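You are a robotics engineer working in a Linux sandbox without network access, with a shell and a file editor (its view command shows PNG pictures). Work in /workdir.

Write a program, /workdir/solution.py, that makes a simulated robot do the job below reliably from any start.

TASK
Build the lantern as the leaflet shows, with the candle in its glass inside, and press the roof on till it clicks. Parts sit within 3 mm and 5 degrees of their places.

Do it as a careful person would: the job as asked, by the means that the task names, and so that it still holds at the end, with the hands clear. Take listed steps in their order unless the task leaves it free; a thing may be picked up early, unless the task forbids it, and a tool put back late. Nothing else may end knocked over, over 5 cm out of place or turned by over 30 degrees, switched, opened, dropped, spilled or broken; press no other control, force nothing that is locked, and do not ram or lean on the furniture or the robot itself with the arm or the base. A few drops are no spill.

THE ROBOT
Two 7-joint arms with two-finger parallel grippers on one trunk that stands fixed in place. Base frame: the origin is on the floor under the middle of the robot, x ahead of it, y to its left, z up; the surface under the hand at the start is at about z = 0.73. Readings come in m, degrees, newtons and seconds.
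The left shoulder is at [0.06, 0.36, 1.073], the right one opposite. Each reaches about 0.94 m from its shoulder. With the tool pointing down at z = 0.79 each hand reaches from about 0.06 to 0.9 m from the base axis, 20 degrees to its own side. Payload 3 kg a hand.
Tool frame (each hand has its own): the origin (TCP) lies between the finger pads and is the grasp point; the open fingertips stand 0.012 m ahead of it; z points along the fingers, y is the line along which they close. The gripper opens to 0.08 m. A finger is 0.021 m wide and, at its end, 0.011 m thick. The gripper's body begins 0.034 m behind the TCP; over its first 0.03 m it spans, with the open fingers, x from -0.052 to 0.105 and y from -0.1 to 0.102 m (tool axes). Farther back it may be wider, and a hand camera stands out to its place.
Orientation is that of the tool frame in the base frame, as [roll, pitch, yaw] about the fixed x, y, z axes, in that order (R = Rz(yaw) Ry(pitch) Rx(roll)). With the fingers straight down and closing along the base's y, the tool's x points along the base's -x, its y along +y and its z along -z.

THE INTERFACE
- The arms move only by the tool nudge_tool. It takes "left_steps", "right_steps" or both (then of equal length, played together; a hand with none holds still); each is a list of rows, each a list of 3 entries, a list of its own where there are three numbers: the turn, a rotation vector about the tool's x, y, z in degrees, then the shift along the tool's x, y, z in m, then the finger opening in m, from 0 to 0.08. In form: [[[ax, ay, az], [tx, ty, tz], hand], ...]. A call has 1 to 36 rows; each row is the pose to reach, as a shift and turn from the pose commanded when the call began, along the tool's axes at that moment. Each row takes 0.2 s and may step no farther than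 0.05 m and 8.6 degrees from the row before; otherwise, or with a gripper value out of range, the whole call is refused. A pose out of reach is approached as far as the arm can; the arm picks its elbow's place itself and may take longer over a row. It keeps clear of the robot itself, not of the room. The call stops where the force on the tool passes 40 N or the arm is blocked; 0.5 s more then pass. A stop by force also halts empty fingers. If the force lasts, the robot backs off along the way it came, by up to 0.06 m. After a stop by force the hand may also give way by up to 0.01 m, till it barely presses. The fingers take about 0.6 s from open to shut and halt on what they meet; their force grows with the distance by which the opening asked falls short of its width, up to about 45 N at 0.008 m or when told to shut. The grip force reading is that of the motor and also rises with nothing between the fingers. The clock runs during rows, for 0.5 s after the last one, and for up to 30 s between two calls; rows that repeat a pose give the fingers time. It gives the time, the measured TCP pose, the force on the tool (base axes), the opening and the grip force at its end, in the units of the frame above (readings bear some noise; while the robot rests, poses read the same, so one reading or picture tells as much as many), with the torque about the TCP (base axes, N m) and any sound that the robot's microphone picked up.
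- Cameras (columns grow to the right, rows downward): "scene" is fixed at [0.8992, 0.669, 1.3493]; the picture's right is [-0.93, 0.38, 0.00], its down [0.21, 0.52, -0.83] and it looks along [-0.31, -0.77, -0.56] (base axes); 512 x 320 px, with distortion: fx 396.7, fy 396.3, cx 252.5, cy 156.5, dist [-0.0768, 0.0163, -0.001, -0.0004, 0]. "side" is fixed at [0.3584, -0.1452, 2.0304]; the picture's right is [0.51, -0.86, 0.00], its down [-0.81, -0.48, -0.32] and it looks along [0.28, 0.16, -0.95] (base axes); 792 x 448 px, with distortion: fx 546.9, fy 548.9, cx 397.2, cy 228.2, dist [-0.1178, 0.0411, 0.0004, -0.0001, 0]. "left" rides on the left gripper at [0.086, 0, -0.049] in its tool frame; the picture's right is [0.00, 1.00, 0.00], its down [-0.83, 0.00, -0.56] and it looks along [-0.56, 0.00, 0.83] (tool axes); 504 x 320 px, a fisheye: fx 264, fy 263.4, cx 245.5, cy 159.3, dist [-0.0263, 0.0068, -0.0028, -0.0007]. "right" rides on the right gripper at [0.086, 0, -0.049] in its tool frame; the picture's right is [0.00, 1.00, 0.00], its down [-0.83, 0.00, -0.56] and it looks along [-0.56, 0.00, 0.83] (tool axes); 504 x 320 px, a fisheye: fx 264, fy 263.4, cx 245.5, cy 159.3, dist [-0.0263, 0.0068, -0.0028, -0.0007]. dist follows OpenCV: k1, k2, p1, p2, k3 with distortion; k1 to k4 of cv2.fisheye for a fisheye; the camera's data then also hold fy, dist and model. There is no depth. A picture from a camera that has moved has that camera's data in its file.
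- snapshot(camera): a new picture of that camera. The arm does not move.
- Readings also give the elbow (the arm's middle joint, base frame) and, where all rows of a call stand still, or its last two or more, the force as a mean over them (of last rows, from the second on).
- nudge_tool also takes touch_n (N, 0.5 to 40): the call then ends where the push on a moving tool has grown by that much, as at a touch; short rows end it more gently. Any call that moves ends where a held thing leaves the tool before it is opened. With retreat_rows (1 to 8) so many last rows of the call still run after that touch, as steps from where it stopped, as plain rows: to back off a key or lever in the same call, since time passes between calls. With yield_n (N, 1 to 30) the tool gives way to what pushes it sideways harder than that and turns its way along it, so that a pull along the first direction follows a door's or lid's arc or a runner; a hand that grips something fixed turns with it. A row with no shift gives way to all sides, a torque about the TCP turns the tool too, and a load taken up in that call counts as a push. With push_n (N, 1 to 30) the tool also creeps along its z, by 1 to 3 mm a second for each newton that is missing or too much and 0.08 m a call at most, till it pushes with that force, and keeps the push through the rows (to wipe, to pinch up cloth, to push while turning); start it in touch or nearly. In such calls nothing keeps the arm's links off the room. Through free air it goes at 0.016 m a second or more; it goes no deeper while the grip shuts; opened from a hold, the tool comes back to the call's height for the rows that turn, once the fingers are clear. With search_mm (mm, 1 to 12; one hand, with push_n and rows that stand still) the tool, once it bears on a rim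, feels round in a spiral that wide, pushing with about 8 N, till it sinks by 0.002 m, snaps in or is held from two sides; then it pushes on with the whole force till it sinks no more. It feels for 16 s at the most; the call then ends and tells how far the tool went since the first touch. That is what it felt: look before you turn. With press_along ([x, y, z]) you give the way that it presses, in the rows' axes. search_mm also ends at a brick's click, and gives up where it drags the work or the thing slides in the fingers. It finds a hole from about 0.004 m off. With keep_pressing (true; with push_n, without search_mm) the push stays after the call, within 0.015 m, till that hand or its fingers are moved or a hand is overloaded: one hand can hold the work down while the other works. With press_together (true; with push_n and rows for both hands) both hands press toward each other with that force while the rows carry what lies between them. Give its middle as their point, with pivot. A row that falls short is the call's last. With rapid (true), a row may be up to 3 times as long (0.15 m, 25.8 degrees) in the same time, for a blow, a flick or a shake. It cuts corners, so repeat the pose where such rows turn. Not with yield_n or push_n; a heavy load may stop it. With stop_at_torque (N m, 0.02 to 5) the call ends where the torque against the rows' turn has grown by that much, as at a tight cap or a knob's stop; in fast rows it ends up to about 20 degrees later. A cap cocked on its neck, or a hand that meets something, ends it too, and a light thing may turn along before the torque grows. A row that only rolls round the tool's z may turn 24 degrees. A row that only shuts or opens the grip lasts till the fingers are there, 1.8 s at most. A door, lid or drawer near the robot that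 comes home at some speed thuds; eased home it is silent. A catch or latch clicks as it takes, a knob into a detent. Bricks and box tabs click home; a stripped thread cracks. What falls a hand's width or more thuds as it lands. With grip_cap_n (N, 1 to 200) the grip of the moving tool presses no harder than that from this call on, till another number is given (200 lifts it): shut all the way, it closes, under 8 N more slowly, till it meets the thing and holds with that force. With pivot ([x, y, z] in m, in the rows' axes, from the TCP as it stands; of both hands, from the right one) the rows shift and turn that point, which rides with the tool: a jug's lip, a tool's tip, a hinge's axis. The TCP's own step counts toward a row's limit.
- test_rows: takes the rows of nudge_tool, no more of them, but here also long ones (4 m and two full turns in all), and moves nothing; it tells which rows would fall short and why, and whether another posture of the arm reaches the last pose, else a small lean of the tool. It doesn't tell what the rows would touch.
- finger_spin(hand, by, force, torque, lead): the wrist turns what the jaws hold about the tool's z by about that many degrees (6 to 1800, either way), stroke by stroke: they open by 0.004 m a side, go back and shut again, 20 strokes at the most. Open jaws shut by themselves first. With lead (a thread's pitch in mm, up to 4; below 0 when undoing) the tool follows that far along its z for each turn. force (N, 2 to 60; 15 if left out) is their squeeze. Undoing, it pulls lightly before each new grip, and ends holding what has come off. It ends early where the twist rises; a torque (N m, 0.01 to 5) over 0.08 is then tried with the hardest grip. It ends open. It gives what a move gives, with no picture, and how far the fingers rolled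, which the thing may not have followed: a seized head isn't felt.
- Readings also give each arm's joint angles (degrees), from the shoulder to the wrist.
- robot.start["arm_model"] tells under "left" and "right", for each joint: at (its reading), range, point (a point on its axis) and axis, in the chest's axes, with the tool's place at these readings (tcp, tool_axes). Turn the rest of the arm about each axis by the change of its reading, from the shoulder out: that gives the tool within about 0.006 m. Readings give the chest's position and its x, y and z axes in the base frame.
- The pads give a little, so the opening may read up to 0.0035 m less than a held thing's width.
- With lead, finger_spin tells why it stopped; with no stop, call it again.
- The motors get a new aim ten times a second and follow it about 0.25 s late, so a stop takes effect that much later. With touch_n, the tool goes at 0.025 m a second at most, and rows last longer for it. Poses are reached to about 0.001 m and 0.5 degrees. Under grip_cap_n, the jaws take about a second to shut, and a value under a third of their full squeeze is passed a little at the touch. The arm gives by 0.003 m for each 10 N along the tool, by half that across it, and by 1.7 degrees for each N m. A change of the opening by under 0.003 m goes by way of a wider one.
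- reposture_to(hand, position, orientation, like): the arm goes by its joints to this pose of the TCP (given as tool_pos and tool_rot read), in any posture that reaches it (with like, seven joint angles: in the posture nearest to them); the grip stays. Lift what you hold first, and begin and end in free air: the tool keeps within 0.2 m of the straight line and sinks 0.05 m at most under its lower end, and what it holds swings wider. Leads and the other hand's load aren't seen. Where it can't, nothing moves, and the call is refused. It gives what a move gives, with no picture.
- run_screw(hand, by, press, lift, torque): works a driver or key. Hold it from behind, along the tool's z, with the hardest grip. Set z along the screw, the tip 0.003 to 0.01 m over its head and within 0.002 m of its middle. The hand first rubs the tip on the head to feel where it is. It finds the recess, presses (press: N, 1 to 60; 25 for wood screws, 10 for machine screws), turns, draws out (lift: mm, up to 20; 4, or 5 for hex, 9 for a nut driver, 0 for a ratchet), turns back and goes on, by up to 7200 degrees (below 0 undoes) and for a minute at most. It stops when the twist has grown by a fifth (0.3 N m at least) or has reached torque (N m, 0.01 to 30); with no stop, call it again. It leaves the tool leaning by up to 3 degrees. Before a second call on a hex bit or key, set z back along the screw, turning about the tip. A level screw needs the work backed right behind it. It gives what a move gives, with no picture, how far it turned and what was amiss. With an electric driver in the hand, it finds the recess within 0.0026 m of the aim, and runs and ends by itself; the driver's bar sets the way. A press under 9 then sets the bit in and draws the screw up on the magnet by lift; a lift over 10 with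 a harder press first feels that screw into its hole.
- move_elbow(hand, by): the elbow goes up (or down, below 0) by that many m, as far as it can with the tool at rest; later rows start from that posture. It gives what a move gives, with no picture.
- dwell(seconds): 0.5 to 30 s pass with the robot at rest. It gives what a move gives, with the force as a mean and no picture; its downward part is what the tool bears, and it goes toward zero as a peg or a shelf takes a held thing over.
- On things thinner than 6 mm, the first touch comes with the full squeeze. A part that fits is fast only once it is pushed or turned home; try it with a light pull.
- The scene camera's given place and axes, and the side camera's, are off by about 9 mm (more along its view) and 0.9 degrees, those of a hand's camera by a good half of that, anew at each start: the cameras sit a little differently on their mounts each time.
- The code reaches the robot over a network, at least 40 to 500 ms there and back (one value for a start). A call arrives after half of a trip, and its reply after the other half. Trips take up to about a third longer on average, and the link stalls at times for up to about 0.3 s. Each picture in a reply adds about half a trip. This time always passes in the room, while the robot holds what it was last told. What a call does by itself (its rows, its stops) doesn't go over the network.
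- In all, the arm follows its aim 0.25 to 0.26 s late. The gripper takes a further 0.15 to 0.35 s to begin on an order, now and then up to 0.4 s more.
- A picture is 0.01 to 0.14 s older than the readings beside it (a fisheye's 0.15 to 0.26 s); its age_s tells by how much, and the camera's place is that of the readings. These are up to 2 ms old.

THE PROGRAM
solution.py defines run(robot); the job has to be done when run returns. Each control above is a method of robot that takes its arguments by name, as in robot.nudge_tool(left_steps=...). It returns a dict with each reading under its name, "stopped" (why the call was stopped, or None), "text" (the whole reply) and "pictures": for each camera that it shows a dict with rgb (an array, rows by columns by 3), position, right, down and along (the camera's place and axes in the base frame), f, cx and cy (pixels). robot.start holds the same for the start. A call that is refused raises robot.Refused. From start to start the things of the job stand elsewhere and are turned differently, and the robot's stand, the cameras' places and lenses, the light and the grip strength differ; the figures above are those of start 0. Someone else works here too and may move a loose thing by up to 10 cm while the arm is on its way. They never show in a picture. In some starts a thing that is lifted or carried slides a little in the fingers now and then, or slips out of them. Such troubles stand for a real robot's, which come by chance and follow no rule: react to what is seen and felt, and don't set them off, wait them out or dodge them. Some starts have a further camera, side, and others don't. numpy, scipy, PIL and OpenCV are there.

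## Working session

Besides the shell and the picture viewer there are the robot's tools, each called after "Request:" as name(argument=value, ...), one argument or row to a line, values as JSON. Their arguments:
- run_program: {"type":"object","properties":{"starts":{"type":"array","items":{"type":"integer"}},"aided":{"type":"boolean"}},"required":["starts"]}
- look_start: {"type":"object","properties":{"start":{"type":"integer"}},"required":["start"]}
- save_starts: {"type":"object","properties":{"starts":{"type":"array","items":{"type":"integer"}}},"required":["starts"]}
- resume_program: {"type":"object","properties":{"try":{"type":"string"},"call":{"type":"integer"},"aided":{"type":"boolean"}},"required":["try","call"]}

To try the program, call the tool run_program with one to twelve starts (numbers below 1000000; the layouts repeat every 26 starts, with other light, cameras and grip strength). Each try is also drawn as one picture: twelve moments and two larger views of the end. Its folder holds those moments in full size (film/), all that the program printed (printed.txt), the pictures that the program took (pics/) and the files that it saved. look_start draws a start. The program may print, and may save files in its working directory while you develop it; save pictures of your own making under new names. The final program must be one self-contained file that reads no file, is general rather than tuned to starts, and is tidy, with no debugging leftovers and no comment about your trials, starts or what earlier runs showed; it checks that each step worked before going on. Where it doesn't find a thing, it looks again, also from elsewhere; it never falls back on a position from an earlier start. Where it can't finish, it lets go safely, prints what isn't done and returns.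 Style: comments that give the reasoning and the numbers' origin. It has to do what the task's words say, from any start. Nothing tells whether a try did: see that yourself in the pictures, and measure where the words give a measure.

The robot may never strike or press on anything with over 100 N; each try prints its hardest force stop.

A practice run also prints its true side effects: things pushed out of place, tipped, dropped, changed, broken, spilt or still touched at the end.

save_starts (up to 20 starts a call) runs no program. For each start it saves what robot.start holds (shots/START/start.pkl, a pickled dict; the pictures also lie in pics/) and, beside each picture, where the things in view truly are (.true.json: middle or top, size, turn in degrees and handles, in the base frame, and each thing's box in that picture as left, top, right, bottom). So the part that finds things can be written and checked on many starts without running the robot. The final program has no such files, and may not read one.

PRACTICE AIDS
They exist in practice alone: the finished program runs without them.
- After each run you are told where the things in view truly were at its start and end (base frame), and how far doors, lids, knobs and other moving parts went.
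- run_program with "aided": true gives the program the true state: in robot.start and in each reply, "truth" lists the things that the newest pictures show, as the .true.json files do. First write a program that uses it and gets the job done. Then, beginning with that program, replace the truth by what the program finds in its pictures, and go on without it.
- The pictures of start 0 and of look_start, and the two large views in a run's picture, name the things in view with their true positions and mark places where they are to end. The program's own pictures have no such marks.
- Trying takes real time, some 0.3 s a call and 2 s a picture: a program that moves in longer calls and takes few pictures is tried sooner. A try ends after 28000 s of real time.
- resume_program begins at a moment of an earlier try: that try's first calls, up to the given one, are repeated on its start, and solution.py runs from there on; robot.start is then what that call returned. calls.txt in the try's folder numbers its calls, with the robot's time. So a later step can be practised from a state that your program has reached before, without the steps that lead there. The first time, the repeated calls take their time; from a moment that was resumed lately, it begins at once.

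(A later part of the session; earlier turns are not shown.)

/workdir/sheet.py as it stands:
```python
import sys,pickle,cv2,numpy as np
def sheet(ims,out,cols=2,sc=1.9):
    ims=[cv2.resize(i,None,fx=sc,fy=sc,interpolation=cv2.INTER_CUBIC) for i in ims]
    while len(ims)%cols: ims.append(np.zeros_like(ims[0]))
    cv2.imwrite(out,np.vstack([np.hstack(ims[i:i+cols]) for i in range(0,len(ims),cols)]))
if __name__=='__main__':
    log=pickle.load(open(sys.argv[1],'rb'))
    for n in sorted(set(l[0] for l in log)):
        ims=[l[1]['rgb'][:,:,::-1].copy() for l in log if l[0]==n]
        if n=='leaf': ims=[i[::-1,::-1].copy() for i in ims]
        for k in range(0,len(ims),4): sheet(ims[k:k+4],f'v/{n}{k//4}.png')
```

```bash
cd /workdir && cat src/e_job.py
```

```text
STEPS = [("glass", Pose([0.0, 0.0, 0.012])), ("candle", Pose([0.0, 0.0, 0.0175])),
         ("red", Pose([0.039, 0.0, 0.0115], turn("z", 90))), ("red", Pose([-0.039, 0.0, 0.0115], turn("z", 90))),
         ("green", Pose([0.0, -0.039, 0.0115])), ("green", Pose([0.0, 0.039, 0.0115])),
         ("roof", Pose([0.0, 0.0, 0.095]))]
LABELS = {"red": "red pane", "green": "green pane"}
POST_TOP = 0.102
GLASS_DROP = 0.013
OVERVIEW = [(0.56, 0.42), (0.68, 0.29), (0.66, 0.05), (0.56, 0.12)]
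SURE = {"frame": 0.6, "roof": 0.6, "candle": 0.55, "glass": 0.4, "red": 0.5, "green": 0.5}
ON_MAT = (4, 4, 0.1, 0.01, 0.01, 4)


class Thing:
    def __init__(self, name, pose):
        self.name, self.pose = name, pose

    def plumb(self):
        if self.pose.tilt > 6:
            return self.pose
        height = KINDS[self.name].height * UP
        return Pose(self.pose.apply(height) - height, turn("z", self.pose.yaw))


def aimed_at(point, distance, R):
    return Pose(point - R @ (MOUNT.p + distance * MOUNT.R[:, 2]), R)


def backed_off(tool, distance):
    y = tool.R[:, 1]
    return Pose(tool.p + distance * unit(UP - y * y[2]), tool.R)


class Job:
    def __init__(self, robot):
        self.arms = {side: Arm(robot, side) for side in SIDE}
        self.frame, self.built, self.loose, self.blocked = None, [], [], []
        self.calibrated, self.carried = False, None

    def things(self, but=None):
        if self.frame is None:
            return []
        return ([Thing("frame", self.frame)] + [Thing(name, self.frame @ seat) for name, seat in self.built]
                + [thing for thing in self.loose if thing is not but])

    def fit(self, thing, views, spread, axes=None, also=()):
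        others = [other for other in self.things(thing) + list(also) if not other.name == thing.name == "frame"]
        bodies = [(colour, other.pose.apply(vertices)) for other in others for colour, vertices in SHAPES[other.name]]
        if thing.name in ROUND:
            spread = (*spread[:5], 0.01)
        return fit(thing.name, thing.pose, views, bodies, spread, axes)

    def room(self, things):
        return Room(things, self.rear, self.blocked)

    # Moving about

    def travel(self, arm, goal, load=0.0, opening=None):
        spheres = hand_spheres(0.08)
        hang = max([load] + [(spheres[:, 3] - spheres[:, :3] @ q.R[2]).max() for q in (arm.aim, goal)])
        tops = [thing.pose.apply(SKINS[thing.name])[:, 2].max() for thing in self.things()]
        level = max(tops + [MAT_Z + POST_TOP]) + 0.02 + hang
        way = arm.rows([arm.aim.at_height(max(level, arm.aim.p[2])), goal.at_height(max(level, goal.p[2]))], 0.04, 0)
        for pose in way:
            inward = 0.004 * unit((SHOULDER[arm.side] - pose.p) * [1, 1, 0])
            while pose.p[2] > level - 0.001 and reach_margin(arm.side, pose.p, pose.R) < 0.004 < reach_margin(arm.side, pose.p + 50 * inward, pose.R):
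                pose.p = pose.p + inward
        arm.go(*way, goal, opening=opening)

    def park(self, arm):
        rest = Pose([0.5, 0.42 * SIDE[arm.side], 1.0], hand_axes(0))
        if np.linalg.norm(arm.aim.p - rest.p) > 0.01:
            self.travel(arm, rest, load=0.09 if self.carried and self.carried[0] is arm else 0.0)

    def take(self, side):
        for arm in self.arms.values():
            if arm.side != side:
                self.park(arm)
        return self.arms[side]

    # Finding things

    def overview(self, sides, attempt):
        views = []
        for side in sides:
            arm = self.take(side)
            for x, y in OVERVIEW:
                camera = np.array([x - 0.02 * (attempt % 3), (y + 0.03 * (attempt % 2)) * SIDE[side], 1.08])
                self.travel(arm, aimed_at(camera, 0.0, hand_axes(-15 * (attempt % 3) * SIDE[side], -10)), opening=0.08)
                views.append(arm.look())
        return views

    def calibrate(self, views):
        for side in reversed(SIDE):
            arm = self.take(side)
            for yaw in np.array([45, 0, -50, -100]) * SIDE[side]:
                for lean in (0, 10, -10, 20, -20):
                    pose = aimed_at(self.frame.p + 0.045 * UP, 0.22, hand_axes(yaw, lean))
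                    if reach_margin(side, pose.p, pose.R) > 0.008 and pose.p[2] > MAT_Z + POST_TOP + 0.03:
                        self.travel(arm, pose)
                        views.append(arm.look())
                        break
        self.frame, quality = fit("frame", self.frame, views, [], (8, 8, 0.1, 0.01, 0.01, 5), eyes=list(self.arms.values()))
        self.calibrated = quality > 0.75
        if not self.calibrated:
            for arm in self.arms.values():
                arm.mount = MOUNT
            raise Setback("the pictures of the frame do not agree")

    def find_frame(self, views, volume):
        for _, start in candidates("frame", volume, XS[:, None] + 0 * YS < self.rear, 4):
            if not self.calibrated:
                self.frame = start
                return self.calibrate(views)
            start.R = turn("z", self.frame.yaw + wrap(start.yaw - self.frame.yaw, 90))
            self.frame, last = start, self.frame
            self.frame, quality = self.fit(Thing("frame", start), views, ON_MAT)
            if quality > SURE["frame"]:
                return
            self.frame = last
        raise Setback("the frame is not to be seen")

    def find(self, name, views, volume):
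        allowed = XS[:, None] + 0 * YS < self.rear + 0.02
        for other in self.things():
            gap = 0.07 if other.name == "frame" else 0.02 * (other.name == name)
            allowed &= np.hypot(XS[:, None] - other.pose.p[0], YS - other.pose.p[1]) >= gap
        for _, start in candidates(name, volume, allowed, 8):
            thing = Thing(name, start)
            thing.pose, quality = self.fit(thing, views, (4, 4, 4, 6, 6, 6))
            if quality < 0.6 * SURE[name]:
                continue
            thing.pose, quality = self.fit(thing, views, (3, 3, 3, 6, 6, 4))
            if thing.pose.tilt < 6 and abs(thing.pose.p[2] - MAT_Z) < 0.004:
                thing.pose = thing.plumb().at_height(MAT_Z)
                thing.pose, quality = self.fit(thing, views, (2, 2, 0.1, 2 if KINDS[name] is PANE else 0.01, 0.01, 2))
            twin = any(other.name == name and np.linalg.norm(other.pose.p - thing.pose.p) < 0.015 for other in self.things())
            if quality > SURE[name] and not twin:
                self.loose.append(thing)
                return True
        return False

    def survey(self, attempt):
        self.loose = []
        views = self.overview(SIDE, attempt)
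        volume = colour_volume(views)
        self.mat = mat_cells(volume)
        self.rear = XS[self.mat.sum(1) > 30].max()
        self.find_frame(views, volume)
        volume = colour_volume(views)
        unseen = [name for name, _ in STEPS[len(self.built):] if not self.find(name, views, volume)]
        name, seat = STEPS[len(self.built)]
        if name in unseen:
            pose, quality = self.fit(Thing(name, self.frame @ seat), views, (4, 4, 6, 6, 6, 4))
            if quality > 0.8 * SURE[name] and self.frame.local(pose.p)[2] > seat.p[2] - 0.004:
                self.loose.append(Thing(name, pose))

    def free_spots(self, radius, things):
        room = cv2.distanceTransform(self.mat.astype(np.uint8), cv2.DIST_L2, 5)[::7, ::7] * CELL
        spots = np.array([[XS[7 * i], YS[7 * j], MAT_Z] for i, j in np.argwhere(room > radius)]).reshape(-1, 3)
        return spots[self.room(things).distance(spots) > radius]

    # Handling

    def holds(self, arm, name):
        return 0.5 * KINDS[name].width - 0.0005 < arm.width < KINDS[name].width + 0.004

    def grip(self, arm, name, pick):
        arm.go(backed_off(pick, 0.022), step=0.02, touch_n=8)
        arm.settle(backed_off(pick, 0.022))
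        if arm.go(Pose(arm.aim.p + pick.p - backed_off(pick, 0.022).p, arm.aim.R), step=0.006, rest=1, touch_n=6):
            if np.linalg.norm(arm.pose.p - pick.p) > 0.003:
                self.blocked.append(pick)
                raise Setback("the hand met something on its way to the " + LABELS.get(name, name))
        else:
            arm.settle(pick)
        slack = arm.pose.local(pick.p) * [1, 0, 1]
        arm.go(opening=0.0, grip_cap_n=KINDS[name].squeeze, rest=3)
        if not self.holds(arm, name):
            raise Setback("the fingers did not close on the " + LABELS.get(name, name))
        return slack

    def fetch(self, thing, plan):
        arm, kind = self.take(plan.side), KINDS[thing.name]
        self.travel(arm, backed_off(plan.pick, 0.045), opening=kind.opening)
        planned = thing.plumb()
        pose, quality = self.fit(thing, [arm.look()], (0.3, 3, 0.1, 1, 0.01, 0.3) if kind is PANE else (3, 3, 0.1, 0.01, 0.01, 3))
        if quality < 0.8 * SURE[thing.name] or np.linalg.norm(pose.p - thing.pose.p) > 0.004:
            raise Setback("the %s is no longer where it was" % LABELS.get(thing.name, thing.name))
        thing.pose = pose
        pick = thing.plumb() @ planned.inverse() @ plan.pick
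        slack = self.grip(arm, thing.name, pick)
        self.loose.remove(thing)
        self.carried = arm, thing.name, pick
        arm.go(backed_off(arm.aim, 0.022), step=0.008)
        return arm, Pose(slack) @ plan.grip.inverse()

    def carry(self, arm, name, held, goal):
        load = -min((held.apply(SKINS[name]) @ q.R[2]).min() for q in (arm.aim, goal))
        self.travel(arm, goal, load)

    def release(self, arm):
        arm.go(opening=min(arm.width + 0.012, 0.08), rest=2)
        self.carried = None
        arm.go(backed_off(arm.aim, 0.045), step=0.015)

    def set_down(self, arm, goal):
        arm.settle(goal.raised(0.025), 0.001)
        arm.go(arm.aim.raised(-0.036), step=0.003, touch_n=3)
        self.release(arm)

    def set_aside(self, thing, plan):
        arm, held = self.fetch(thing, plan)
        goal = plan.target @ plan.grip
        self.carry(arm, thing.name, held, goal.raised(0.025))
        self.set_down(arm, goal)
        self.loose.append(Thing(thing.name, plan.target))

    def make_room(self, thing):
        kind, posts = KINDS["frame"], block((-0.039, 0.039), (-0.039, 0.039), (0.0,))
        inside = self.things()[:1 + len(self.built)]
        others = [other for other in self.loose if other is not thing]
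        around, near = self.room(self.loose), self.room(self.things()[1:])
        options = []
        for shift in np.vstack([circle(0.02, 0.0, 8), circle(0.035, 0.0, 8)]):
            shifted = [Thing(other.name, Pose(shift) @ other.pose) for other in inside]
            outline_ = shifted[0].pose.apply(SKINS["frame"])
            on_mat = cv2.convexHull(np.argwhere(self.mat).astype(np.float32))
            corners = (shifted[0].pose.apply(squared((0.055, 0.0)))[:, :2] - [XS[0], YS[0]]) / CELL
            if around.distance(outline_).min() < 0.012 or min(cv2.pointPolygonTest(on_mat, tuple(c), False) for c in corners) < 0:
                continue
            gain = self.room(shifted + others).rate(thing.plumb(), all_grips(thing.name), KINDS[thing.name].opening).max()
            for post in posts:
                start = self.frame @ Pose(post)
                scores = np.minimum(*(near.rate(q, [(kind.height, 0)], kind.opening) for q in (start, Pose(shift) @ start)))[:, 0, ::18]
                s, k = np.unravel_index(scores.argmax(), scores.shape)
                options.append((gain - 100 * np.linalg.norm(shift) + 0.2 * scores[s, k], list(SIDE)[s],
                                start @ grasp((kind.height, 0), YAWS[18 * k]), shift))
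        score, side, pick, shift = max(options, key=lambda option: option[0], default=(-np.inf,) * 4)
        if score < 3:
            return False
        arm = self.take(side)
        self.travel(arm, pick.raised(0.045), opening=kind.opening)
        self.grip(arm, "frame", pick)
        arm.go(Pose(shift) @ arm.aim, step=0.003, rest=1)
        self.release(arm)
        self.frame = Pose(shift) @ self.frame
        self.check_frame(arm.look())
        return True

    def check_frame(self, view, also=()):
        pose, quality = self.fit(Thing("frame", self.frame), [view], (3, 3, 0.1, 0.01, 0.01, 2), also=also)
        if quality < SURE["frame"]:
            raise Setback("the frame is no longer where it was")
        self.frame = pose

    def line_up(self, arm, name, held, seat, grip):
        view = arm.look()
        if not self.holds(arm, name):
            raise Setback("the %s has left the fingers" % LABELS.get(name, name))
        across = unit(np.cross(arm.pose.R[:, 1], UP))
        axes = Pose(arm.pose.p, np.column_stack([across, np.cross(UP, across), UP]))
        thing = Thing(name, arm.pose @ held)
        spread = (1.0, 0.4, 5, 0.4, 3, 3) if name == "roof" else (0.5, 0.4, 5, 0.3, 0.7, 0.3)
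        pose, quality = self.fit(thing, [view], spread, axes)
        if quality < 0.7 * SURE[name]:
            pose, quality = self.fit(thing, [view], (3, 0.5, 8, 0.5, 10, spread[5]), axes)
        if quality < 0.7 * SURE[name]:
            raise Setback("the %s is not seen in the fingers" % LABELS.get(name, name))
        self.check_frame(view, [Thing(name, pose)])
        held, target = arm.pose.inverse() @ pose, self.frame @ seat
        if name in ROUND:
            goal = target @ grip
            return held, Pose(goal.p + (target.p - (goal @ held).p) * [1, 1, 0], goal.R)
        return held, target @ held.inverse()

    def insert(self, thing, plan, seat):
        name, kind = thing.name, KINDS[thing.name]
        arm, held = self.fetch(thing, plan)
        hover = POST_TOP + 0.016 - seat.p[2]
        self.carry(arm, name, held, (self.frame @ seat @ plan.grip).raised(hover))
        for offset in (0.0, 0.0, 0.0015, -0.0015):
            held, goal = self.line_up(arm, name, held, seat, plan.grip)
            goal = Pose(offset * (self.frame @ seat).R[:, 0]) @ goal
            entry = kind.entry - seat.p[2]
            if not arm.go(goal.raised(entry), step=0.015, rest=1, touch_n=5):
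                arm.settle(goal.raised(entry))
                arm.go(arm.aim.raised(-entry - (0.0 if name == "glass" else 0.004)), step=0.004, rest=1, touch_n=5)
            short = arm.pose.p[2] - goal.p[2]
            if name == "roof" and not arm.heard and short < 0.004:
                arm.go(arm.aim.raised(-0.012), step=0.002, touch_n=25)
            if arm.heard if name == "roof" else short < 0.012:
                return self.release(arm)
            arm.go(arm.aim.at_height(goal.p[2] + hover), step=0.015)
        raise Setback("the %s does not go in" % LABELS.get(name, name))

    def seated(self, pose, name, seat):
        offset = (self.frame @ seat).inverse() @ pose
        return np.linalg.norm(offset.apply(0.02 * UP) - 0.02 * UP) < 0.003 and offset.tilt < 5

    def add_part(self, name, seat):
        aim = seat.raised(GLASS_DROP) if name == "glass" else seat
        for _ in range(4):
            choice = [thing for thing in self.loose if thing.name == name]
            if not choice:
                raise Setback("the %s is not to be seen" % LABELS.get(name, name))
            for thing in choice:
                if name != "roof" and self.seated(thing.pose, name, seat):
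                    return self.loose.remove(thing)
            thing, plan = max(((thing, self.room(self.things(thing)).direct(name, thing.plumb(), self.frame @ aim))
                               for thing in choice), key=lambda option: option[1].score)
            direct = plan
            if plan.score < 8 and KINDS[name] is not PANE:
                others = self.things(thing)
                spots = self.free_spots(0.08 if name == "roof" else 0.04, others)
                plan = max([plan] + self.room(others).detours(name, thing.plumb(), self.frame @ aim, spots),
                           key=lambda plan: plan.score)
            if plan.score < -1 and self.make_room(thing):
                continue
            if not np.isfinite(plan.score):
                raise Setback("no hand can get at the " + LABELS.get(name, name))
            if plan is not direct:
                self.set_aside(thing, plan)
                continue
            self.insert(thing, plan, aim)
            arm = self.arms[plan.side]
            arm.go(arm.aim.at_height(max(arm.aim.p[2], MAT_Z + 0.16)))
            view, thing = arm.look(), Thing(name, self.frame @ seat)
            if name != "roof":
                self.check_frame(view, [thing])
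            spread = (0.5, 1.5, 3, 1, 0.5, 1) if KINDS[name] is PANE else (1.5, 1.5, 2, 3, 3, 2)
            pose, quality = self.fit(Thing(name, self.frame @ seat), [view], spread)
            if quality < 0.7 * SURE[name] or not self.seated(pose, name, seat):
                raise Setback("the %s does not seem to sit in its place" % LABELS.get(name, name))
            return
        raise Setback("the %s could not be brought within reach" % LABELS.get(name, name))

    def let_go(self):
        for arm in self.arms.values():
            if self.carried and self.carried[0] is arm and self.holds(arm, self.carried[1]):
                pick = self.carried[2]
                self.travel(arm, pick.raised(0.025), load=0.1)
                self.set_down(arm, pick)
            elif arm.opening == 0.0:
                self.release(arm)
        self.carried = None

    def build(self):
        setbacks, known = 0, False
        while len(self.built) < len(STEPS) and setbacks < 6:
            try:
                if not known:
                    self.let_go()
                    self.survey(setbacks)
                    known = True
                self.add_part(*STEPS[len(self.built)])
                self.built.append(STEPS[len(self.built)])
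                setbacks = 0
            except Setback as reason:
                print("Looking again:", reason)
                setbacks, known = setbacks + 1, False


def run(robot):
    job = Job(robot)
    job.build()
    job.let_go()
    for arm in job.arms.values():
        job.park(arm)
    missing = [LABELS.get(name, name) for name, _ in STEPS[len(job.built):]]
    print("Not in place: " + ", ".join(missing) if missing else "The lantern is built and its roof has clicked on.")
```

```bash
cd /workdir && cat src/z_dbg.py && cat off.py && cat vw.py && cat t5.py && ls runs | tail -30
```

```text
import pickle, time, traceback
np.set_printoptions(suppress=True, linewidth=200, precision=1)
_T = open('trace.txt', 'w'); _PICS = []; _SEEN = {}; _STATE = dict(truth=[], t=0, n=0, job=None)
def _log(*a): print(*a, file=_T, flush=True)
def _fmt(t): return f"{t['name'].split()[-1]}{np.round(np.array(t['centre'])*1e3).astype(int).tolist()}y{t.get('yaw',0):.0f}t{t.get('tilt',0):.0f}".replace(' ', '')
def _new(r):
    if r.get('truth'): _STATE['truth'] = r['truth']
    new = [n for n in map(_fmt, r.get('truth', [])) if n not in _SEEN]
    for n in new: _SEEN[n] = 1
    return ' '.join(new)
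def _ps(p): return f"{np.round(p.p*1e3, 1).tolist()}y{p.yaw:.1f}t{p.tilt:.1f}".replace(' ', '')
class _Spy:
    def __init__(s, robot): s.r = robot; s.start = robot.start; _log(_new(robot.start))
    def __getattr__(s, k): return getattr(s.r, k)
    def nudge_tool(s, **k):
        r = s.r.nudge_tool(**k); side = 'left' if 'left_steps' in k else 'right'; _STATE['t'] = r['t']; _STATE['n'] += 1
        extra = [l for l in r['text'].split('\n') if not l.startswith(('left_', 'right_', 'chest', 't:', 'stops so far')) and 'allow a turn' not in l]
        _log('     ', _STATE['n'], side[0], r['t'], np.array(r[side+'_tool_pos'])*1e3, 'F', r[side+'_contact_force'], 'w', r[side+'_grip_width'], r[side+'_grasp_force'], extra or '', _new(r))
        for l in extra:
            if 'as was asked' not in l and 'snap' not in l: print('  !', _STATE['n'], l[:110])
        return r
    def snapshot(s, camera):
        r = s.r.snapshot(camera=camera); _STATE['n'] += 1; J = _STATE['job']
        _PICS.append(dict(tag=str(_STATE['n']), side=camera, pic=dict(r['pictures'][camera]), truth=r.get('truth'), tools={k: (b.pose.p.copy(), b.pose.R.copy(), b.width) for k, b in J.arms.items()}))
        _log('    shot', len(_PICS)-1, camera, _new(r)); return r
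_fit0 = fit
def fit(name, start, views, others, spread, axes=None, eyes=()):
    t = time.process_time(); pose, q = _fit0(name, start, views, others, spread, axes, eyes); err = ''
    n = 'pane' if name in ('red', 'green') else name; h = dict(glass=.02, candle=.0305, roof=.031, pane=.0445, frame=.051)[n]
    L = [np.array(t['centre']) for t in _STATE['truth'] if t['name'].endswith(n)]
    if L: err = 'err ' + str(min((pose.apply([0, 0, h])-c for c in L), key=np.linalg.norm)*1e3)
    _log('   fit', name, len(views), spread, _ps(start), '->', _ps(pose), f'q{q:.2f}', err, f'{time.process_time()-t:.1f}s'); return pose, q
def _wrap(name):
    f = getattr(Job, name)
    def g(self, *a, **k):
        d = [(x.name+_ps(x.pose) if isinstance(x, Thing) else f"{x.side} s{x.score:.1f} pick y{hand_yaw(x.pick.R):.0f} l{180-x.pick.tilt:.0f} put y{hand_yaw(x.target.R@x.grip.R):.0f} {_ps(x.target)}" if isinstance(x, Plan) else x if isinstance(x, (str, int)) else '') for x in a]
        _log('==', name, _STATE['t'], *d)
        if name in ('set_aside', 'make_room'): print('  >', _STATE['n'], name, *d)
        try: return f(self, *a, **k)
        except Setback as e:
            if name in ('add_part', 'survey'): _log('SETBACK', e); print('  @', _STATE['n'], end=' ')
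            raise
    setattr(Job, name, g)
for _n in ('survey', 'add_part', 'insert', 'set_aside', 'make_room', 'line_up', 'release', 'let_go', 'grip'): _wrap(_n)
_init0 = Job.__init__
def _init(self, robot): _STATE['job'] = self; _init0(self, robot)
Job.__init__ = _init
_run0 = run
def run(robot):
    try: _run0(_Spy(robot))
    except Exception: print(traceback.format_exc()[-700:])
    finally:
        J = _STATE['job']; pickle.dump(_PICS, open('log.pkl', 'wb'))
        pickle.dump(({s: a.mount.__dict__ for s, a in J.arms.items()}, (J.frame or Pose()).__dict__), open('cal.pkl', 'wb'))
        print('t', _STATE['t'], 'cpu', round(time.process_time()))
import os; os.environ['OMP_NUM_THREADS']='1'; os.environ['OPENBLAS_NUM_THREADS']='1'
exec(open('src/a_head.py').read()+open('src/b_see.py').read()+open('src/b_find.py').read()+open('src/d_plan.py').read())
import pickle,glob,sys,time
from sheet import sheet
np.set_printoptions(suppress=True,linewidth=200,precision=2)
class Eye:
    def __init__(s): s.mount=MOUNT; s.cast=None
def load(d):
    log=pickle.load(open(d+'/log.pkl','rb')); E={s:Eye() for s in SIDE}; V=[]
    for l in log:
        p,R,w=l['tools'][l['side']]; v=View(E[l['side']],l['pic'],Pose(p,R),w); v.tag=l['tag']; v.truth=l.get('truth'); v.side=l['side']; v.tools=l['tools']; V.append(v)
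    return E,V
def tp(t): return Pose([t['centre'][0],t['centre'][1],t['centre'][2]-t['size'][2]/2],turn('z',t['yaw']))
def truth(v,n): return [tp(t) for t in v.truth if t['name'].endswith(n)]
def bodies(*L): return [(c,p.apply(b)) for n,p in L for c,b in SHAPES[n]]
def draw(v,L,others=[],sc=3,box=None,fingers=False):
    im=cv2.resize(v.lens['rgb'][:,:,::-1],None,fx=sc,fy=sc,interpolation=cv2.INTER_CUBIC)
    U=[]
    for n,p in L:
        for c,P,N in contour(n,p,v,others):
            u,w,_=v.pixels(P-v.pose.p); U+=list(zip(u,w))
            for a,b in zip(u,w): cv2.circle(im,(int(((a+.5)*sc-.5)*16),int(((b+.5)*sc-.5)*16)),16,(255,255,0),-1,shift=4)
    if fingers:
        for f in v.fingers:
            u,w,_=v.pixels(outline(f,v.pose.p)[0]-v.pose.p); cv2.polylines(im,[(np.c_[u,w]*sc).astype(np.int32)],True,(255,0,255),1)
    if box:
        c=np.mean(U,0) if U else (250,160); x=int(np.clip(c[0]-box/2,0,504-box))*sc; y=int(np.clip(c[1]-box/2,0,320-box))*sc; im=im[y:y+box*sc,x:x+box*sc].copy()
    return im
def calib(E,V,F):
    return fit('frame',F,[v for v in V if v.tag=='calib'],[],(8,8,.1,.01,.01,5),eyes=list(E.values()))
def mstr(e):
    d=MOUNT.inverse()@e.mount; return f"{d.p*1e3} {Rotation.from_matrix(d.R).as_rotvec(degrees=True)}"
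def calib(E,V,F):
    return fit('frame',F,[v for v in V if v.tag in('calib','survey')],[],(8,8,.1,.01,.01,5),eyes=list(E.values()))
def loadc(d):
    E,V=load(d); m,G=pickle.load(open(d+'/cal.pkl','rb'))
    for s in E: E[s].mount=Pose(**m[s])
    return E,V,Pose(**G)
def tag(V,t): return [v for v in V if v.tag==t]
def nearest(L,p): return min(L,key=lambda q:np.linalg.norm(q.p-p))
import sys,pickle,cv2,numpy as np
from sheet import sheet
# usage: vw.py out cols scale run:start:idx,idx ...
ims=[]
for spec in sys.argv[4:]:
    r,s,I=spec.split(':'); log=pickle.load(open(f'runs/{r}_start{s}/log.pkl','rb'))
    for i in I.split(','):
        for k in ([int(i)] if i.lstrip('-').isdigit() else [k for k,l in enumerate(log) if l['tag']==i.replace('_',' ')]):
            im=log[k]['pic']['rgb'][:,:,::-1].copy(); cv2.putText(im,f"{s}:{k} {log[k]['tag']}",(40,14),0,.45,(0,255,255),1); ims.append(im)
sheet(ims,f'v/{sys.argv[1]}.png',int(sys.argv[2]),float(sys.argv[3]))
exec(open('off.py').read())
import json
TT=collections.namedtuple('TT','name pose')
print({k:len(v) for k,v in SKINS.items()})
STEPS=[("glass",Pose([0,0,.025])),("candle",Pose([0,0,.0175])),("red",Pose([.039,0,.0115],turn('z',90))),("red",Pose([-.039,0,.0115],turn('z',90))),("green",Pose([0,-.039,.0115])),("green",Pose([0,.039,.0115])),("roof",Pose([0,0,.095]))]
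def desc(P,tree,name):
    sp=hand_spheres(KINDS[name].opening); c=(tree.query(P.pick.apply(sp[:,:3]))[0]-sp[:,3]).min()
    return f"{P.side[0]}{P.score:.0f}/y{hand_yaw(P.pick.R):.0f}l{180-P.pick.tilt:.0f}r{np.degrees(P.pick.R[2,1]):.0f}c{min(c*1e3,99):.0f}"
for s in eval(sys.argv[1]):
    T={}
    for f in glob.glob(f'shots/{s}/pics/*.true.json'):
        j=json.load(open(f)); j=j if isinstance(j,list) else j.get('things',j)
        for t in j: T[t['name'].split()[-1]]=t
    F=Pose([*T['frame']['centre'][:2],MAT_Z]); loose=[(n,Pose([*T[n]['centre'][:2],MAT_Z],turn('z',T[n]['yaw']*(n=='roof')))) for n in('glass','candle')]
    loose+=[('red' if k>1 else 'green',Pose(F.p+[.035,.137+.05*k,0])) for k in (3,2,1,0)]+[('roof',Pose([*T['roof']['centre'][:2],MAT_Z],turn('z',T['roof']['yaw'])))]
    wall=np.array([[F.p[0]+.245+k*.12,F.p[1]+y,.73+k*.265] for k in np.linspace(0,1,14) for y in np.arange(-.4,.4,.02)])
    done=[('frame',F)]; out=[]; t0=time.time()
    for name,seat in STEPS:
        n,P=loose.pop(0); room=Room([TT(k,p) for k,p in done+loose],F.p[0]+.21,[]); tree=room.tree
        pl=room.direct(name,P,F@seat); o=name[0]+':'+desc(pl,tree,name)
        if pl.score<8 and name in('glass','candle','roof'):
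            sp=block(F.p[0]+np.arange(-.06,.17,.02),F.p[1]+np.arange(-.3,.31,.02),(MAT_Z,)); sp=sp[(sp[:,1]<F.p[1]+.08)|(abs(sp[:,0]-F.p[0]-.035)>.085)]; sp=sp[tree.query(sp)[0]>.04]
            p2=max(room.detours(name,P,F@seat,sp),key=lambda p:p.score,default=None); o+='>>'+(desc(p2,tree,name)+str((p2.target.p[:2]-F.p[:2]).round(2)) if p2 else 'None')
        out+=[o] if pl.score<11 else []; done.append((name,F@(seat if name!='glass' else Pose([0,0,.012]))))
    print(s,' '.join(out),round(time.time()-t0,1))
009_start5
009_start7
010_start1
010_start2
011_start1
011_start11
011_start13
011_start16
011_start18
011_start19
011_start2
011_start22
011_start24
011_start6
011_start8
011_start9
012_start5
013_start5
014_start10
014_start16
014_start18
014_start19
014_start21
014_start23
014_start25
014_start26
014_start29
014_start31
014_start33
014_start4
```

```bash
cd /workdir && sed -n '/^ *22[0-9] /,$p' runs/014_start19/trace.txt | cut -c1-200 | head -120
```

```text
      220 r 375.0 [872.5 -24.2 840.7] F [0.6, -0.2, -0.8] w 0.0398 0.2  
      221 r 376.2 [872.4 -24.2 840.7] F [0.2, 0.5, 0.1] w 0.0398 0.1  
    shot 43 right 
   fit roof 1 (3, 3, 0.1, 0.01, 0.01, 3) [872.9,-24.6,739.0]y18.3t0.0 -> [873.0,-24.5,739.0]y18.4t0.0 q0.84 err [-0.  -0.5  0. ] 0.1s
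== grip 376.2  roof 
      223 r 377.9 [872.3 -23.8 817.2] F [-0.1, 0.3, -0.2] w 0.0398 0.0  
      224 r 378.9 [872.7 -24.8 817.6] F [0.0, 0.7, -0.7] w 0.0398 0.0  
      225 r 380.0 [872.8 -23.8 816.6] F [-0.3, 0.2, 0.0] w 0.0398 0.1  
      226 r 381.0 [873.2 -24.6 816.7] F [0.8, 0.4, -0.3] w 0.0398 0.0  
      227 r 382.1 [873.1 -24.  817.8] F [0.0, -0.4, 0.1] w 0.0398 0.1  
      228 r 383.1 [872.7 -24.8 816.9] F [-0.7, -0.2, 0.2] w 0.0398 0.0  
      229 r 384.8 [872.7 -24.7 794.5] F [0.5, -0.3, 0.2] w 0.0398 0.0  
      230 r 386.6 [872.7 -24.8 794.5] F [-0.1, 0.5, -0.5] w 0.0204 32.2  roof[873,-25,770]y-72t0
      231 r 387.8 [872.6 -25.  816.6] F [0.0, -0.7, -0.7] w 0.0204 32.1  roof[873,-25,792]y-72t0
      232 r 389.7 [794.  -51.3 919.3] F [-0.9, -2.0, 0.7] w 0.0 25.4 ['stopped in row 7 (right hand): the held thing left the tool; the commanded pose is now the measured one'] roof[869,-19,770]y-65t0
SETBACK the right arm stopped: stopped in row 7 (right hand): the held thing left the tool; the commanded pose is now the measured one
== let_go 389.7
== release 389.7 
      233 r 391.3 [794.3 -48.  918.4] F [0.3, 0.8, -1.0] w 0.0123 0.1  
      234 r 392.5 [794.3 -48.8 963.9] F [-0.1, -0.5, -0.3] w 0.0123 0.0  
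== survey 392.5 2
      235 r 398.6 [ 502.2 -419.5  999.5] F [0.9, 0.3, 0.5] w 0.0123 0.1  
      236 l 400.6 [ 586.9  380.7 1015.1] F [0.6, -0.1, 0.1] w 0.0796 0.1  
      237 l 401.8 [ 586.7  380.9 1015.2] F [-0.4, 0.2, 0.1] w 0.0796 0.1  
    shot 44 left 
      239 l 403.9 [ 706.3  249.6 1016.7] F [0.5, -0.3, -1.4] w 0.0796 0.1  
      240 l 405.1 [ 706.3  249.7 1016.7] F [0.0, 0.5, -0.4] w 0.0796 0.0  
    shot 45 left 
      242 l 407.6 [ 685.2   10.5 1018.4] F [0.2, -0.9, -0.4] w 0.0796 0.1  
      243 l 408.8 [ 685.9   11.5 1018.4] F [0.0, 0.2, -1.2] w 0.0796 0.0  
    shot 46 left 
      245 l 410.7 [ 586.1   80.6 1017.1] F [-0.3, 1.0, -1.3] w 0.0796 0.1  
      246 l 411.9 [ 586.3   81.1 1016.9] F [-0.1, -0.8, 0.4] w 0.0796 0.1  
    shot 47 left 
      248 l 415.0 [500.4 419.7 998.5] F [-0.4, 0.0, -0.2] w 0.0796 0.0  
      249 r 417.6 [ 588.4 -380.1 1016. ] F [0.5, 0.8, -0.1] w 0.0798 0.0  
      250 r 418.8 [ 588.3 -380.4 1016.1] F [0.1, -0.3, -0.3] w 0.0798 0.0  
    shot 48 right 
      252 r 421.1 [ 708.  -249.9 1015.4] F [-0.1, 0.4, -0.5] w 0.0798 0.2  
      253 r 422.3 [ 707.9 -250.  1015.6] F [0.0, 0.2, 0.4] w 0.0798 0.1  
    shot 49 right 
      255 r 425.0 [ 687.2  -10.1 1015.8] F [-0.2, 0.4, 0.8] w 0.0798 0.2  
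      256 r 426.2 [ 687.  -10. 1016.] F [-0.4, -0.2, 0.3] w 0.0798 0.1  
    shot 50 right 
      258 r 428.2 [ 586.8  -80.6 1015.5] F [-0.2, 0.8, 1.0] w 0.0798 0.0  
      259 r 429.4 [ 586.8  -80.7 1015.6] F [0.0, 0.0, -0.4] w 0.0798 0.1  
    shot 51 right 
   fit frame 8 (4, 4, 0.1, 0.01, 0.01, 4) [724.0,-74.0,739.0]y0.0t0.0 -> [730.1,-69.9,739.0]y-0.2t0.0 q0.89 err [ 0.1  0.1 -0. ] 1.5s
   fit roof 8 (4, 4, 4, 6, 6, 6) [865.0,-17.0,739.0]y15.0t0.0 -> [868.2,-19.4,739.2]y24.8t0.3 q0.90 err [-0.9 -0.3  0.2] 0.7s
   fit roof 8 (3, 3, 3, 6, 6, 4) [868.2,-19.4,739.2]y24.8t0.3 -> [868.3,-19.4,739.2]y24.9t0.3 q0.90 err [-0.8 -0.3  0.2] 0.7s
   fit roof 8 (2, 2, 0.1, 0.01, 0.01, 2) [868.1,-19.3,739.0]y24.9t0.0 -> [868.4,-19.3,739.0]y25.0t0.0 q0.90 err [-0.6 -0.3  0. ] 0.7s
== add_part 429.4 roof 
== insert 429.4 roof[868.4,-19.3,739.0]y25.0t0.0 right s5.3 pick y-160 l30 put y175 [730.1,-69.9,834.0]y-0.2t0.0 
      261 r 446.1 [868.2 -15.6 838.8] F [0.3, 0.0, -0.6] w 0.04 0.1  
      262 r 447.3 [868.  -15.6 838.8] F [0.4, -0.1, -0.5] w 0.04 0.0  
    shot 52 right 
   fit roof 1 (3, 3, 0.1, 0.01, 0.01, 3) [868.4,-19.3,739.0]y25.0t0.0 -> [868.5,-19.3,739.0]y25.0t0.0 q0.83 err [-0.5 -0.3  0. ] 0.1s
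== grip 447.3  roof 
      264 r 449.2 [868.2 -16.3 816.3] F [1.2, 0.4, 0.3] w 0.04 0.1  
      265 r 450.2 [869.2 -17.7 816.5] F [-0.5, -0.3, -0.6] w 0.04 0.0  
      266 r 451.2 [868.2 -19.3 817.2] F [0.3, -0.3, 1.0] w 0.04 0.1  
      267 r 452.8 [867.8 -18.8 795.1] F [0.4, -0.5, -0.4] w 0.04 0.0  
      268 r 453.8 [868.8 -19.9 795. ] F [-1.0, -0.5, 0.2] w 0.04 0.0  
      269 r 454.8 [868.8 -19.6 794.9] F [0.4, -0.6, 1.4] w 0.04 0.1  
      270 r 456.6 [868.8 -19.4 794.9] F [0.1, 0.5, -0.4] w 0.0201 32.1  
      271 r 457.8 [868.2 -19.5 816.9] F [-0.1, 0.2, -2.1] w 0.0201 31.9  roof[868,-19,792]y-65t0
      272 r 460.1 [730.5 -66.9 912.7] F [-0.1, 1.1, -0.2] w 0.0199 31.8  roof[730,-67,888]y-87t0
== line_up 460.1  roof   
      273 r 461.3 [730.8 -67.1 912.4] F [0.5, 0.1, -1.5] w 0.0199 32.0  roof[730,-67,887]y-87t0
    shot 53 right 
   fit roof 1 (1.0, 0.4, 5, 0.4, 3, 3) [730.6,-67.2,856.5]y0.3t0.1 -> [730.5,-67.2,856.3]y3.4t0.3 q0.87 err [ 0.3 -0.1  0.3] 0.1s
   fit frame 1 (3, 3, 0.1, 0.01, 0.01, 2) [730.1,-69.9,739.0]y-0.2t0.0 -> [730.1,-69.9,739.0]y-0.2t0.0 q0.00 err [ 0.1  0.1 -0. ] 0.0s
SETBACK the frame is no longer where it was
== let_go 461.3
      275 r 464.4 [868.7 -16.3 819. ] F [-0.2, -1.1, -0.6] w 0.0201 32.7  roof[869,-16,794]y-59t0
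      276 r 465.4 [869.3 -18.5 820.3] F [0.7, 1.3, -1.4] w 0.0201 32.4  roof[869,-18,795]y-59t0
      277 r 466.4 [868.3 -18.7 819.8] F [0.5, -0.1, -1.3] w 0.0201 31.1  roof[868,-19,795]y-59t0
      278 r 469.2 [868.5 -18.9 794.9] F [0.2, 0.5, -0.2] w 0.0201 32.1 ["stopped in row 11 (right hand): the force on the tool changed by as much as was asked; the commanded pose now lies on the row's
== release 469.2 
      279 r 470.8 [868.5 -18.9 795. ] F [-0.7, 1.0, 0.4] w 0.0321 0.0  
      280 r 472.0 [868.3 -19.2 839.6] F [0.5, 0.5, -0.3] w 0.0321 0.0  
== survey 472.0 3
      281 r 478.2 [ 502.3 -419.  1000.7] F [-0.1, 0.8, 0.4] w 0.0321 0.1  
      282 l 480.1 [ 636.7  449.3 1015.3] F [-1.0, 0.7, -0.1] w 0.0796 0.0  
      283 l 481.3 [ 636.6  449.4 1015.2] F [0.5, 0.2, -0.3] w 0.0796 0.1  
    shot 54 left 
      285 l 483.6 [ 755.3  318.7 1015.6] F [0.2, 0.3, 0.7] w 0.0796 0.1  
      286 l 484.8 [ 755.3  319.  1015.7] F [0.0, 0.2, 0.5] w 0.0796 0.0  
    shot 55 left 
      288 l 487.6 [ 734.5   78.3 1017.2] F [0.2, 0.4, 0.6] w 0.0796 0.0  
      289 l 488.8 [ 734.5   78.5 1017.1] F [0.3, -0.3, -0.6] w 0.0796 0.0  
    shot 56 left 
      291 l 491.5 [ 635.7  147.8 1016.9] F [0.2, 0.9, -0.1] w 0.0796 0.1  
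      292 l 493.4 [ 635.4  148.8 1017.1] F [0.4, -0.1, -1.1] w 0.0796 0.1  
    shot 57 left 
      294 l 496.2 [501.3 418.6 998.4] F [-0.2, 0.7, 0.6] w 0.0796 0.1  
      295 r 498.6 [ 638.4 -448.7 1017. ] F [-0.1, 0.2, -0.8] w 0.08 0.0  
      296 r 499.8 [ 638.4 -448.7 1017.5] F [1.4, -0.8, 0.4] w 0.08 0.2  
    shot 58 right 
      298 r 502.1 [ 757.9 -317.  1017.3] F [0.1, -0.4, -0.1] w 0.08 0.1  
      299 r 503.3 [ 757.7 -317.2 1017.3] F [-0.3, -0.9, 0.1] w 0.08 0.1  
    shot 59 right 
      301 r 505.8 [ 736.3  -77.  1017.1] F [-0.3, 0.0, 0.2] w 0.08 0.0  
      302 r 507.0 [ 736.3  -77.1 1017.1] F [-0.2, -1.0, -0.3] w 0.08 0.0  
    shot 60 right 
      304 r 509.0 [ 637.3 -147.2 1017.4] F [-0.4, -0.3, -0.3] w 0.08 0.0  
      305 r 510.2 [ 637.4 -147.  1017.3] F [1.0, -0.4, 0.3] w 0.08 0.1  
    shot 61 right 
   fit frame 8 (4, 4, 0.1, 0.01, 0.01, 4) [727.0,-68.0,739.0]y-0.0t0.0 -> [730.2,-69.8,739.0]y-0.2t0.0 q0.89 err [ 0.2  0.2 -0. ] 1.8s
   fit roof 8 (4, 4, 4, 6, 6, 6) [871.0,-17.0,739.0]y30.0t0.0 -> [868.5,-18.8,738.8]y31.1t0.5 q0.92 err [-0.7  0.3 -0.2] 1.1s
   fit roof 8 (3, 3, 3, 6, 6, 4) [868.5,-18.8,738.8]y31.1t0.5 -> [868.5,-18.8,738.8]y31.1t0.5 q0.92 err [-0.8  0.3 -0.2] 1.2s
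   fit roof 8 (2, 2, 0.1, 0.01, 0.01, 2) [868.0,-18.7,739.0]y31.1t0.0 -> [868.4,-18.7,739.0]y31.1t0.0 q0.93 err [-0.6  0.3 -0. ] 1.0s
== add_part 510.2 roof 
== insert 510.2 roof[868.4,-18.7,739.0]y31.1t0.0 right s5.7 pick y-159 l30 put y170 [730.2,-69.8,834.0]y-0.2t0.0 
      307 r 532.4 [869.3 -14.8 841.8] F [0.7, -0.2, 0.2] w 0.0399 0.0  
      308 r 533.5 [869.1 -14.7 840.6] F [0.0, 0.3, 0.4] w 0.0399 0.1  
    shot 62 right 
   fit roof 1 (3, 3, 0.1, 0.01, 0.01, 3) [868.4,-18.7,739.0]y31.1t0.0 -> [868.7,-18.8,739.0]y31.1t0.0 q0.83 err [-0.3  0.2  0. ] 0.1s
== grip 533.5  roof 
      310 r 535.3 [869.2 -15.2 818.3] F [0.7, -0.8, 0.0] w 0.0399 0.0  
```

```bash
cd /workdir && python vw.py a 2 1.5 014:19:52,53 014:4:-2,-1 && grep -n "fit frame 1" runs/014_start*/trace.txt | awk '{print $1, $(NF-6), $(NF-5), $(NF-4), $(NF-3), $(NF-2), $(NF-1)}' | grep -o "start[0-9]*.*" | sed 's/trace.txt//' | awk '{for(i=1;i<=NF;i++) if($i ~ /^q/) printf "%s ", $i} END{print ""}'
```

```text
q0.96 q0.94 q0.96 q0.96 q0.97 q0.97 q0.97 q0.98 q0.94 q0.95 q0.96 q0.97 q0.93 q0.96 q0.94 q0.95 q0.97 q0.98 q0.95 q0.97 q0.94 q0.90 q0.90 q0.90 q0.94 q0.92 q0.90 q0.92 q0.83 q0.95 q0.96 q0.87 q0.83 q0.77 q0.77 q0.81 q0.92 q0.95 q0.97 q0.97 q0.98 q0.96 q0.95 q0.94 q0.93 q0.97 q0.97 q0.93 q0.96 q0.95 q0.90 q0.96 q0.94 q0.95 q0.97 q0.90 q0.93 q0.92 q0.93 q0.95 q0.97 q0.98 q0.88 q0.94 q0.95 q0.94 q0.96 q0.97 q0.96 q0.91 q0.95 q0.97 q0.98 q0.96 q0.95 q0.96 q0.97 q0.88 q0.92 q0.95 q0.97 q0.98 q0.94 q0.92 q0.96 q0.97 q0.93 q0.97 q0.95 q0.95 q0.95 q0.97 q0.97 q0.97 q0.91 q0.95 q0.96 q0.97 q0.93 
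```

View /workdir/v/a.png

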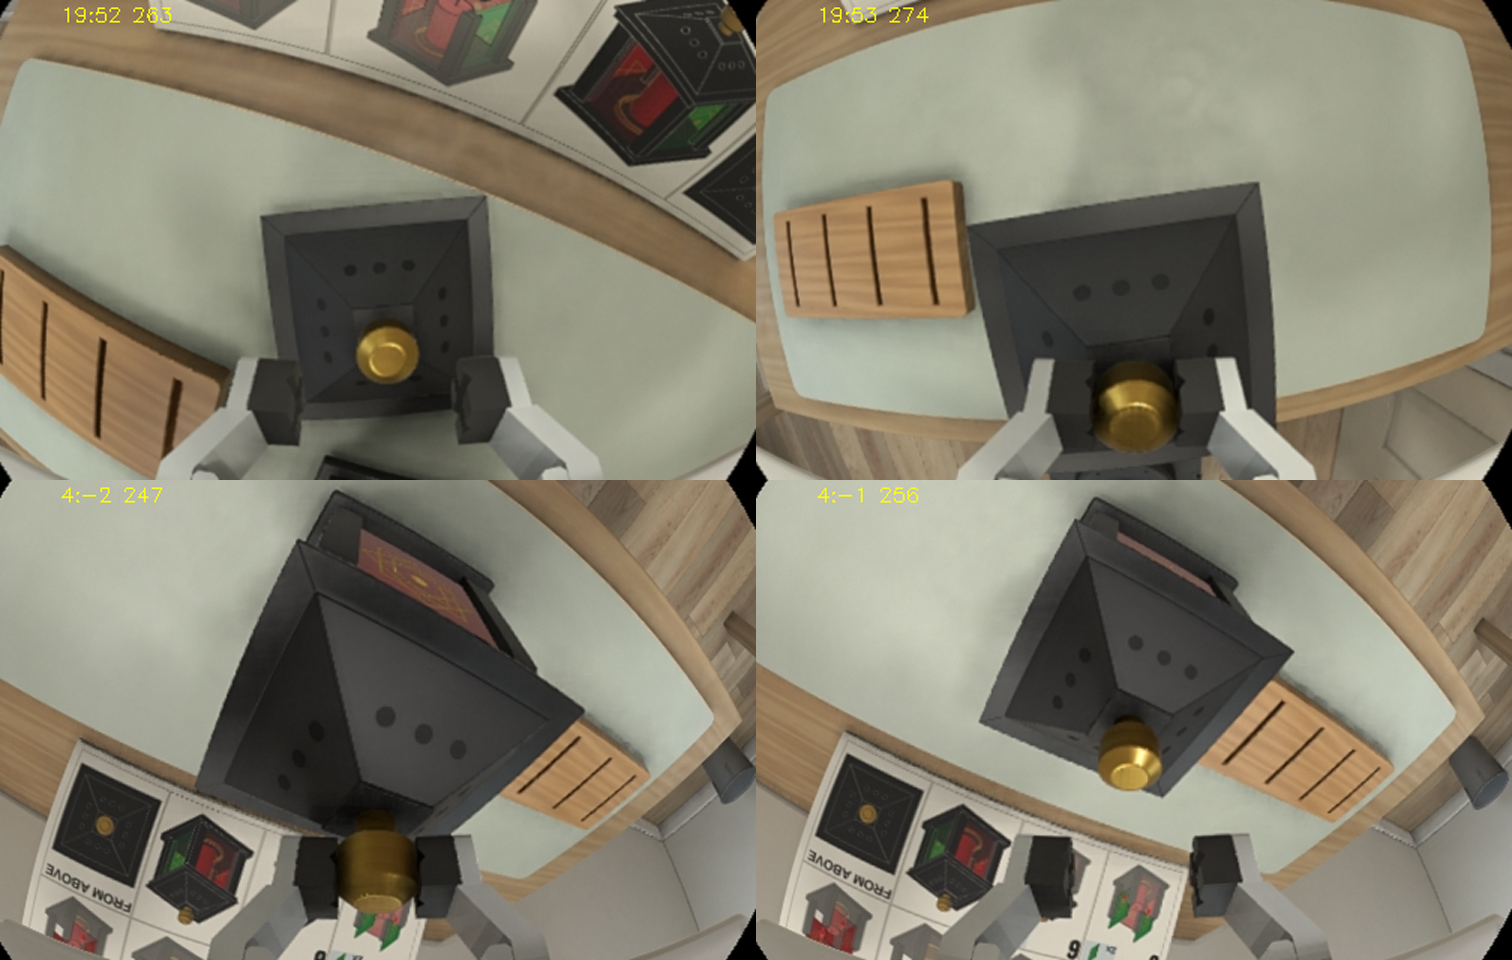

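```bash
cd /workdir && grep -l "left the tool" runs/*/trace.txt | while read f; do echo $f; grep "left the tool" $f | grep -v SETBACK | cut -c1-60,150-300; done; echo; grep -h "SETBACK" runs/0{09,10,11,12,13,14}*/trace.txt | sort | uniq -c; ls runs | wc -l; ls runs/014_start19
```

```text
runs/014_start19/trace.txt
      232 r 389.7 [794.  -51.3 919.3] F [-0.9, -2.0, 0.7] w e is now the measured one'] roof[869,-19,770]y-65t0
      375 r 648.4 [868.3 -15.7 888.4] F [0.8, -0.6, -2.4] w he commanded pose is now the measured one'] roof[867,-34,770]y-29t0

      4 SETBACK no hand can get at the glass
      2 SETBACK the candle could not be brought within reach
      1 SETBACK the candle is no longer where it was
      3 SETBACK the frame is no longer where it was
      1 SETBACK the glass is no longer where it was
      6 SETBACK the hand met something on its way to the candle
      1 SETBACK the right arm stopped: stopped in row 7 (right hand): the held thing left the tool; the commanded pose is now the measured one
      1 SETBACK the roof is no longer where it was
47
cal.pkl
calls.txt
film
film.png
log.pkl
pics
printed.txt
solution.py
trace.txtgrep: runs/009*/trace.txt: No such file or directory
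grep: runs/012*/trace.txt: No such file or directory
grep: runs/013*/trace.txt: No such file or directory
```

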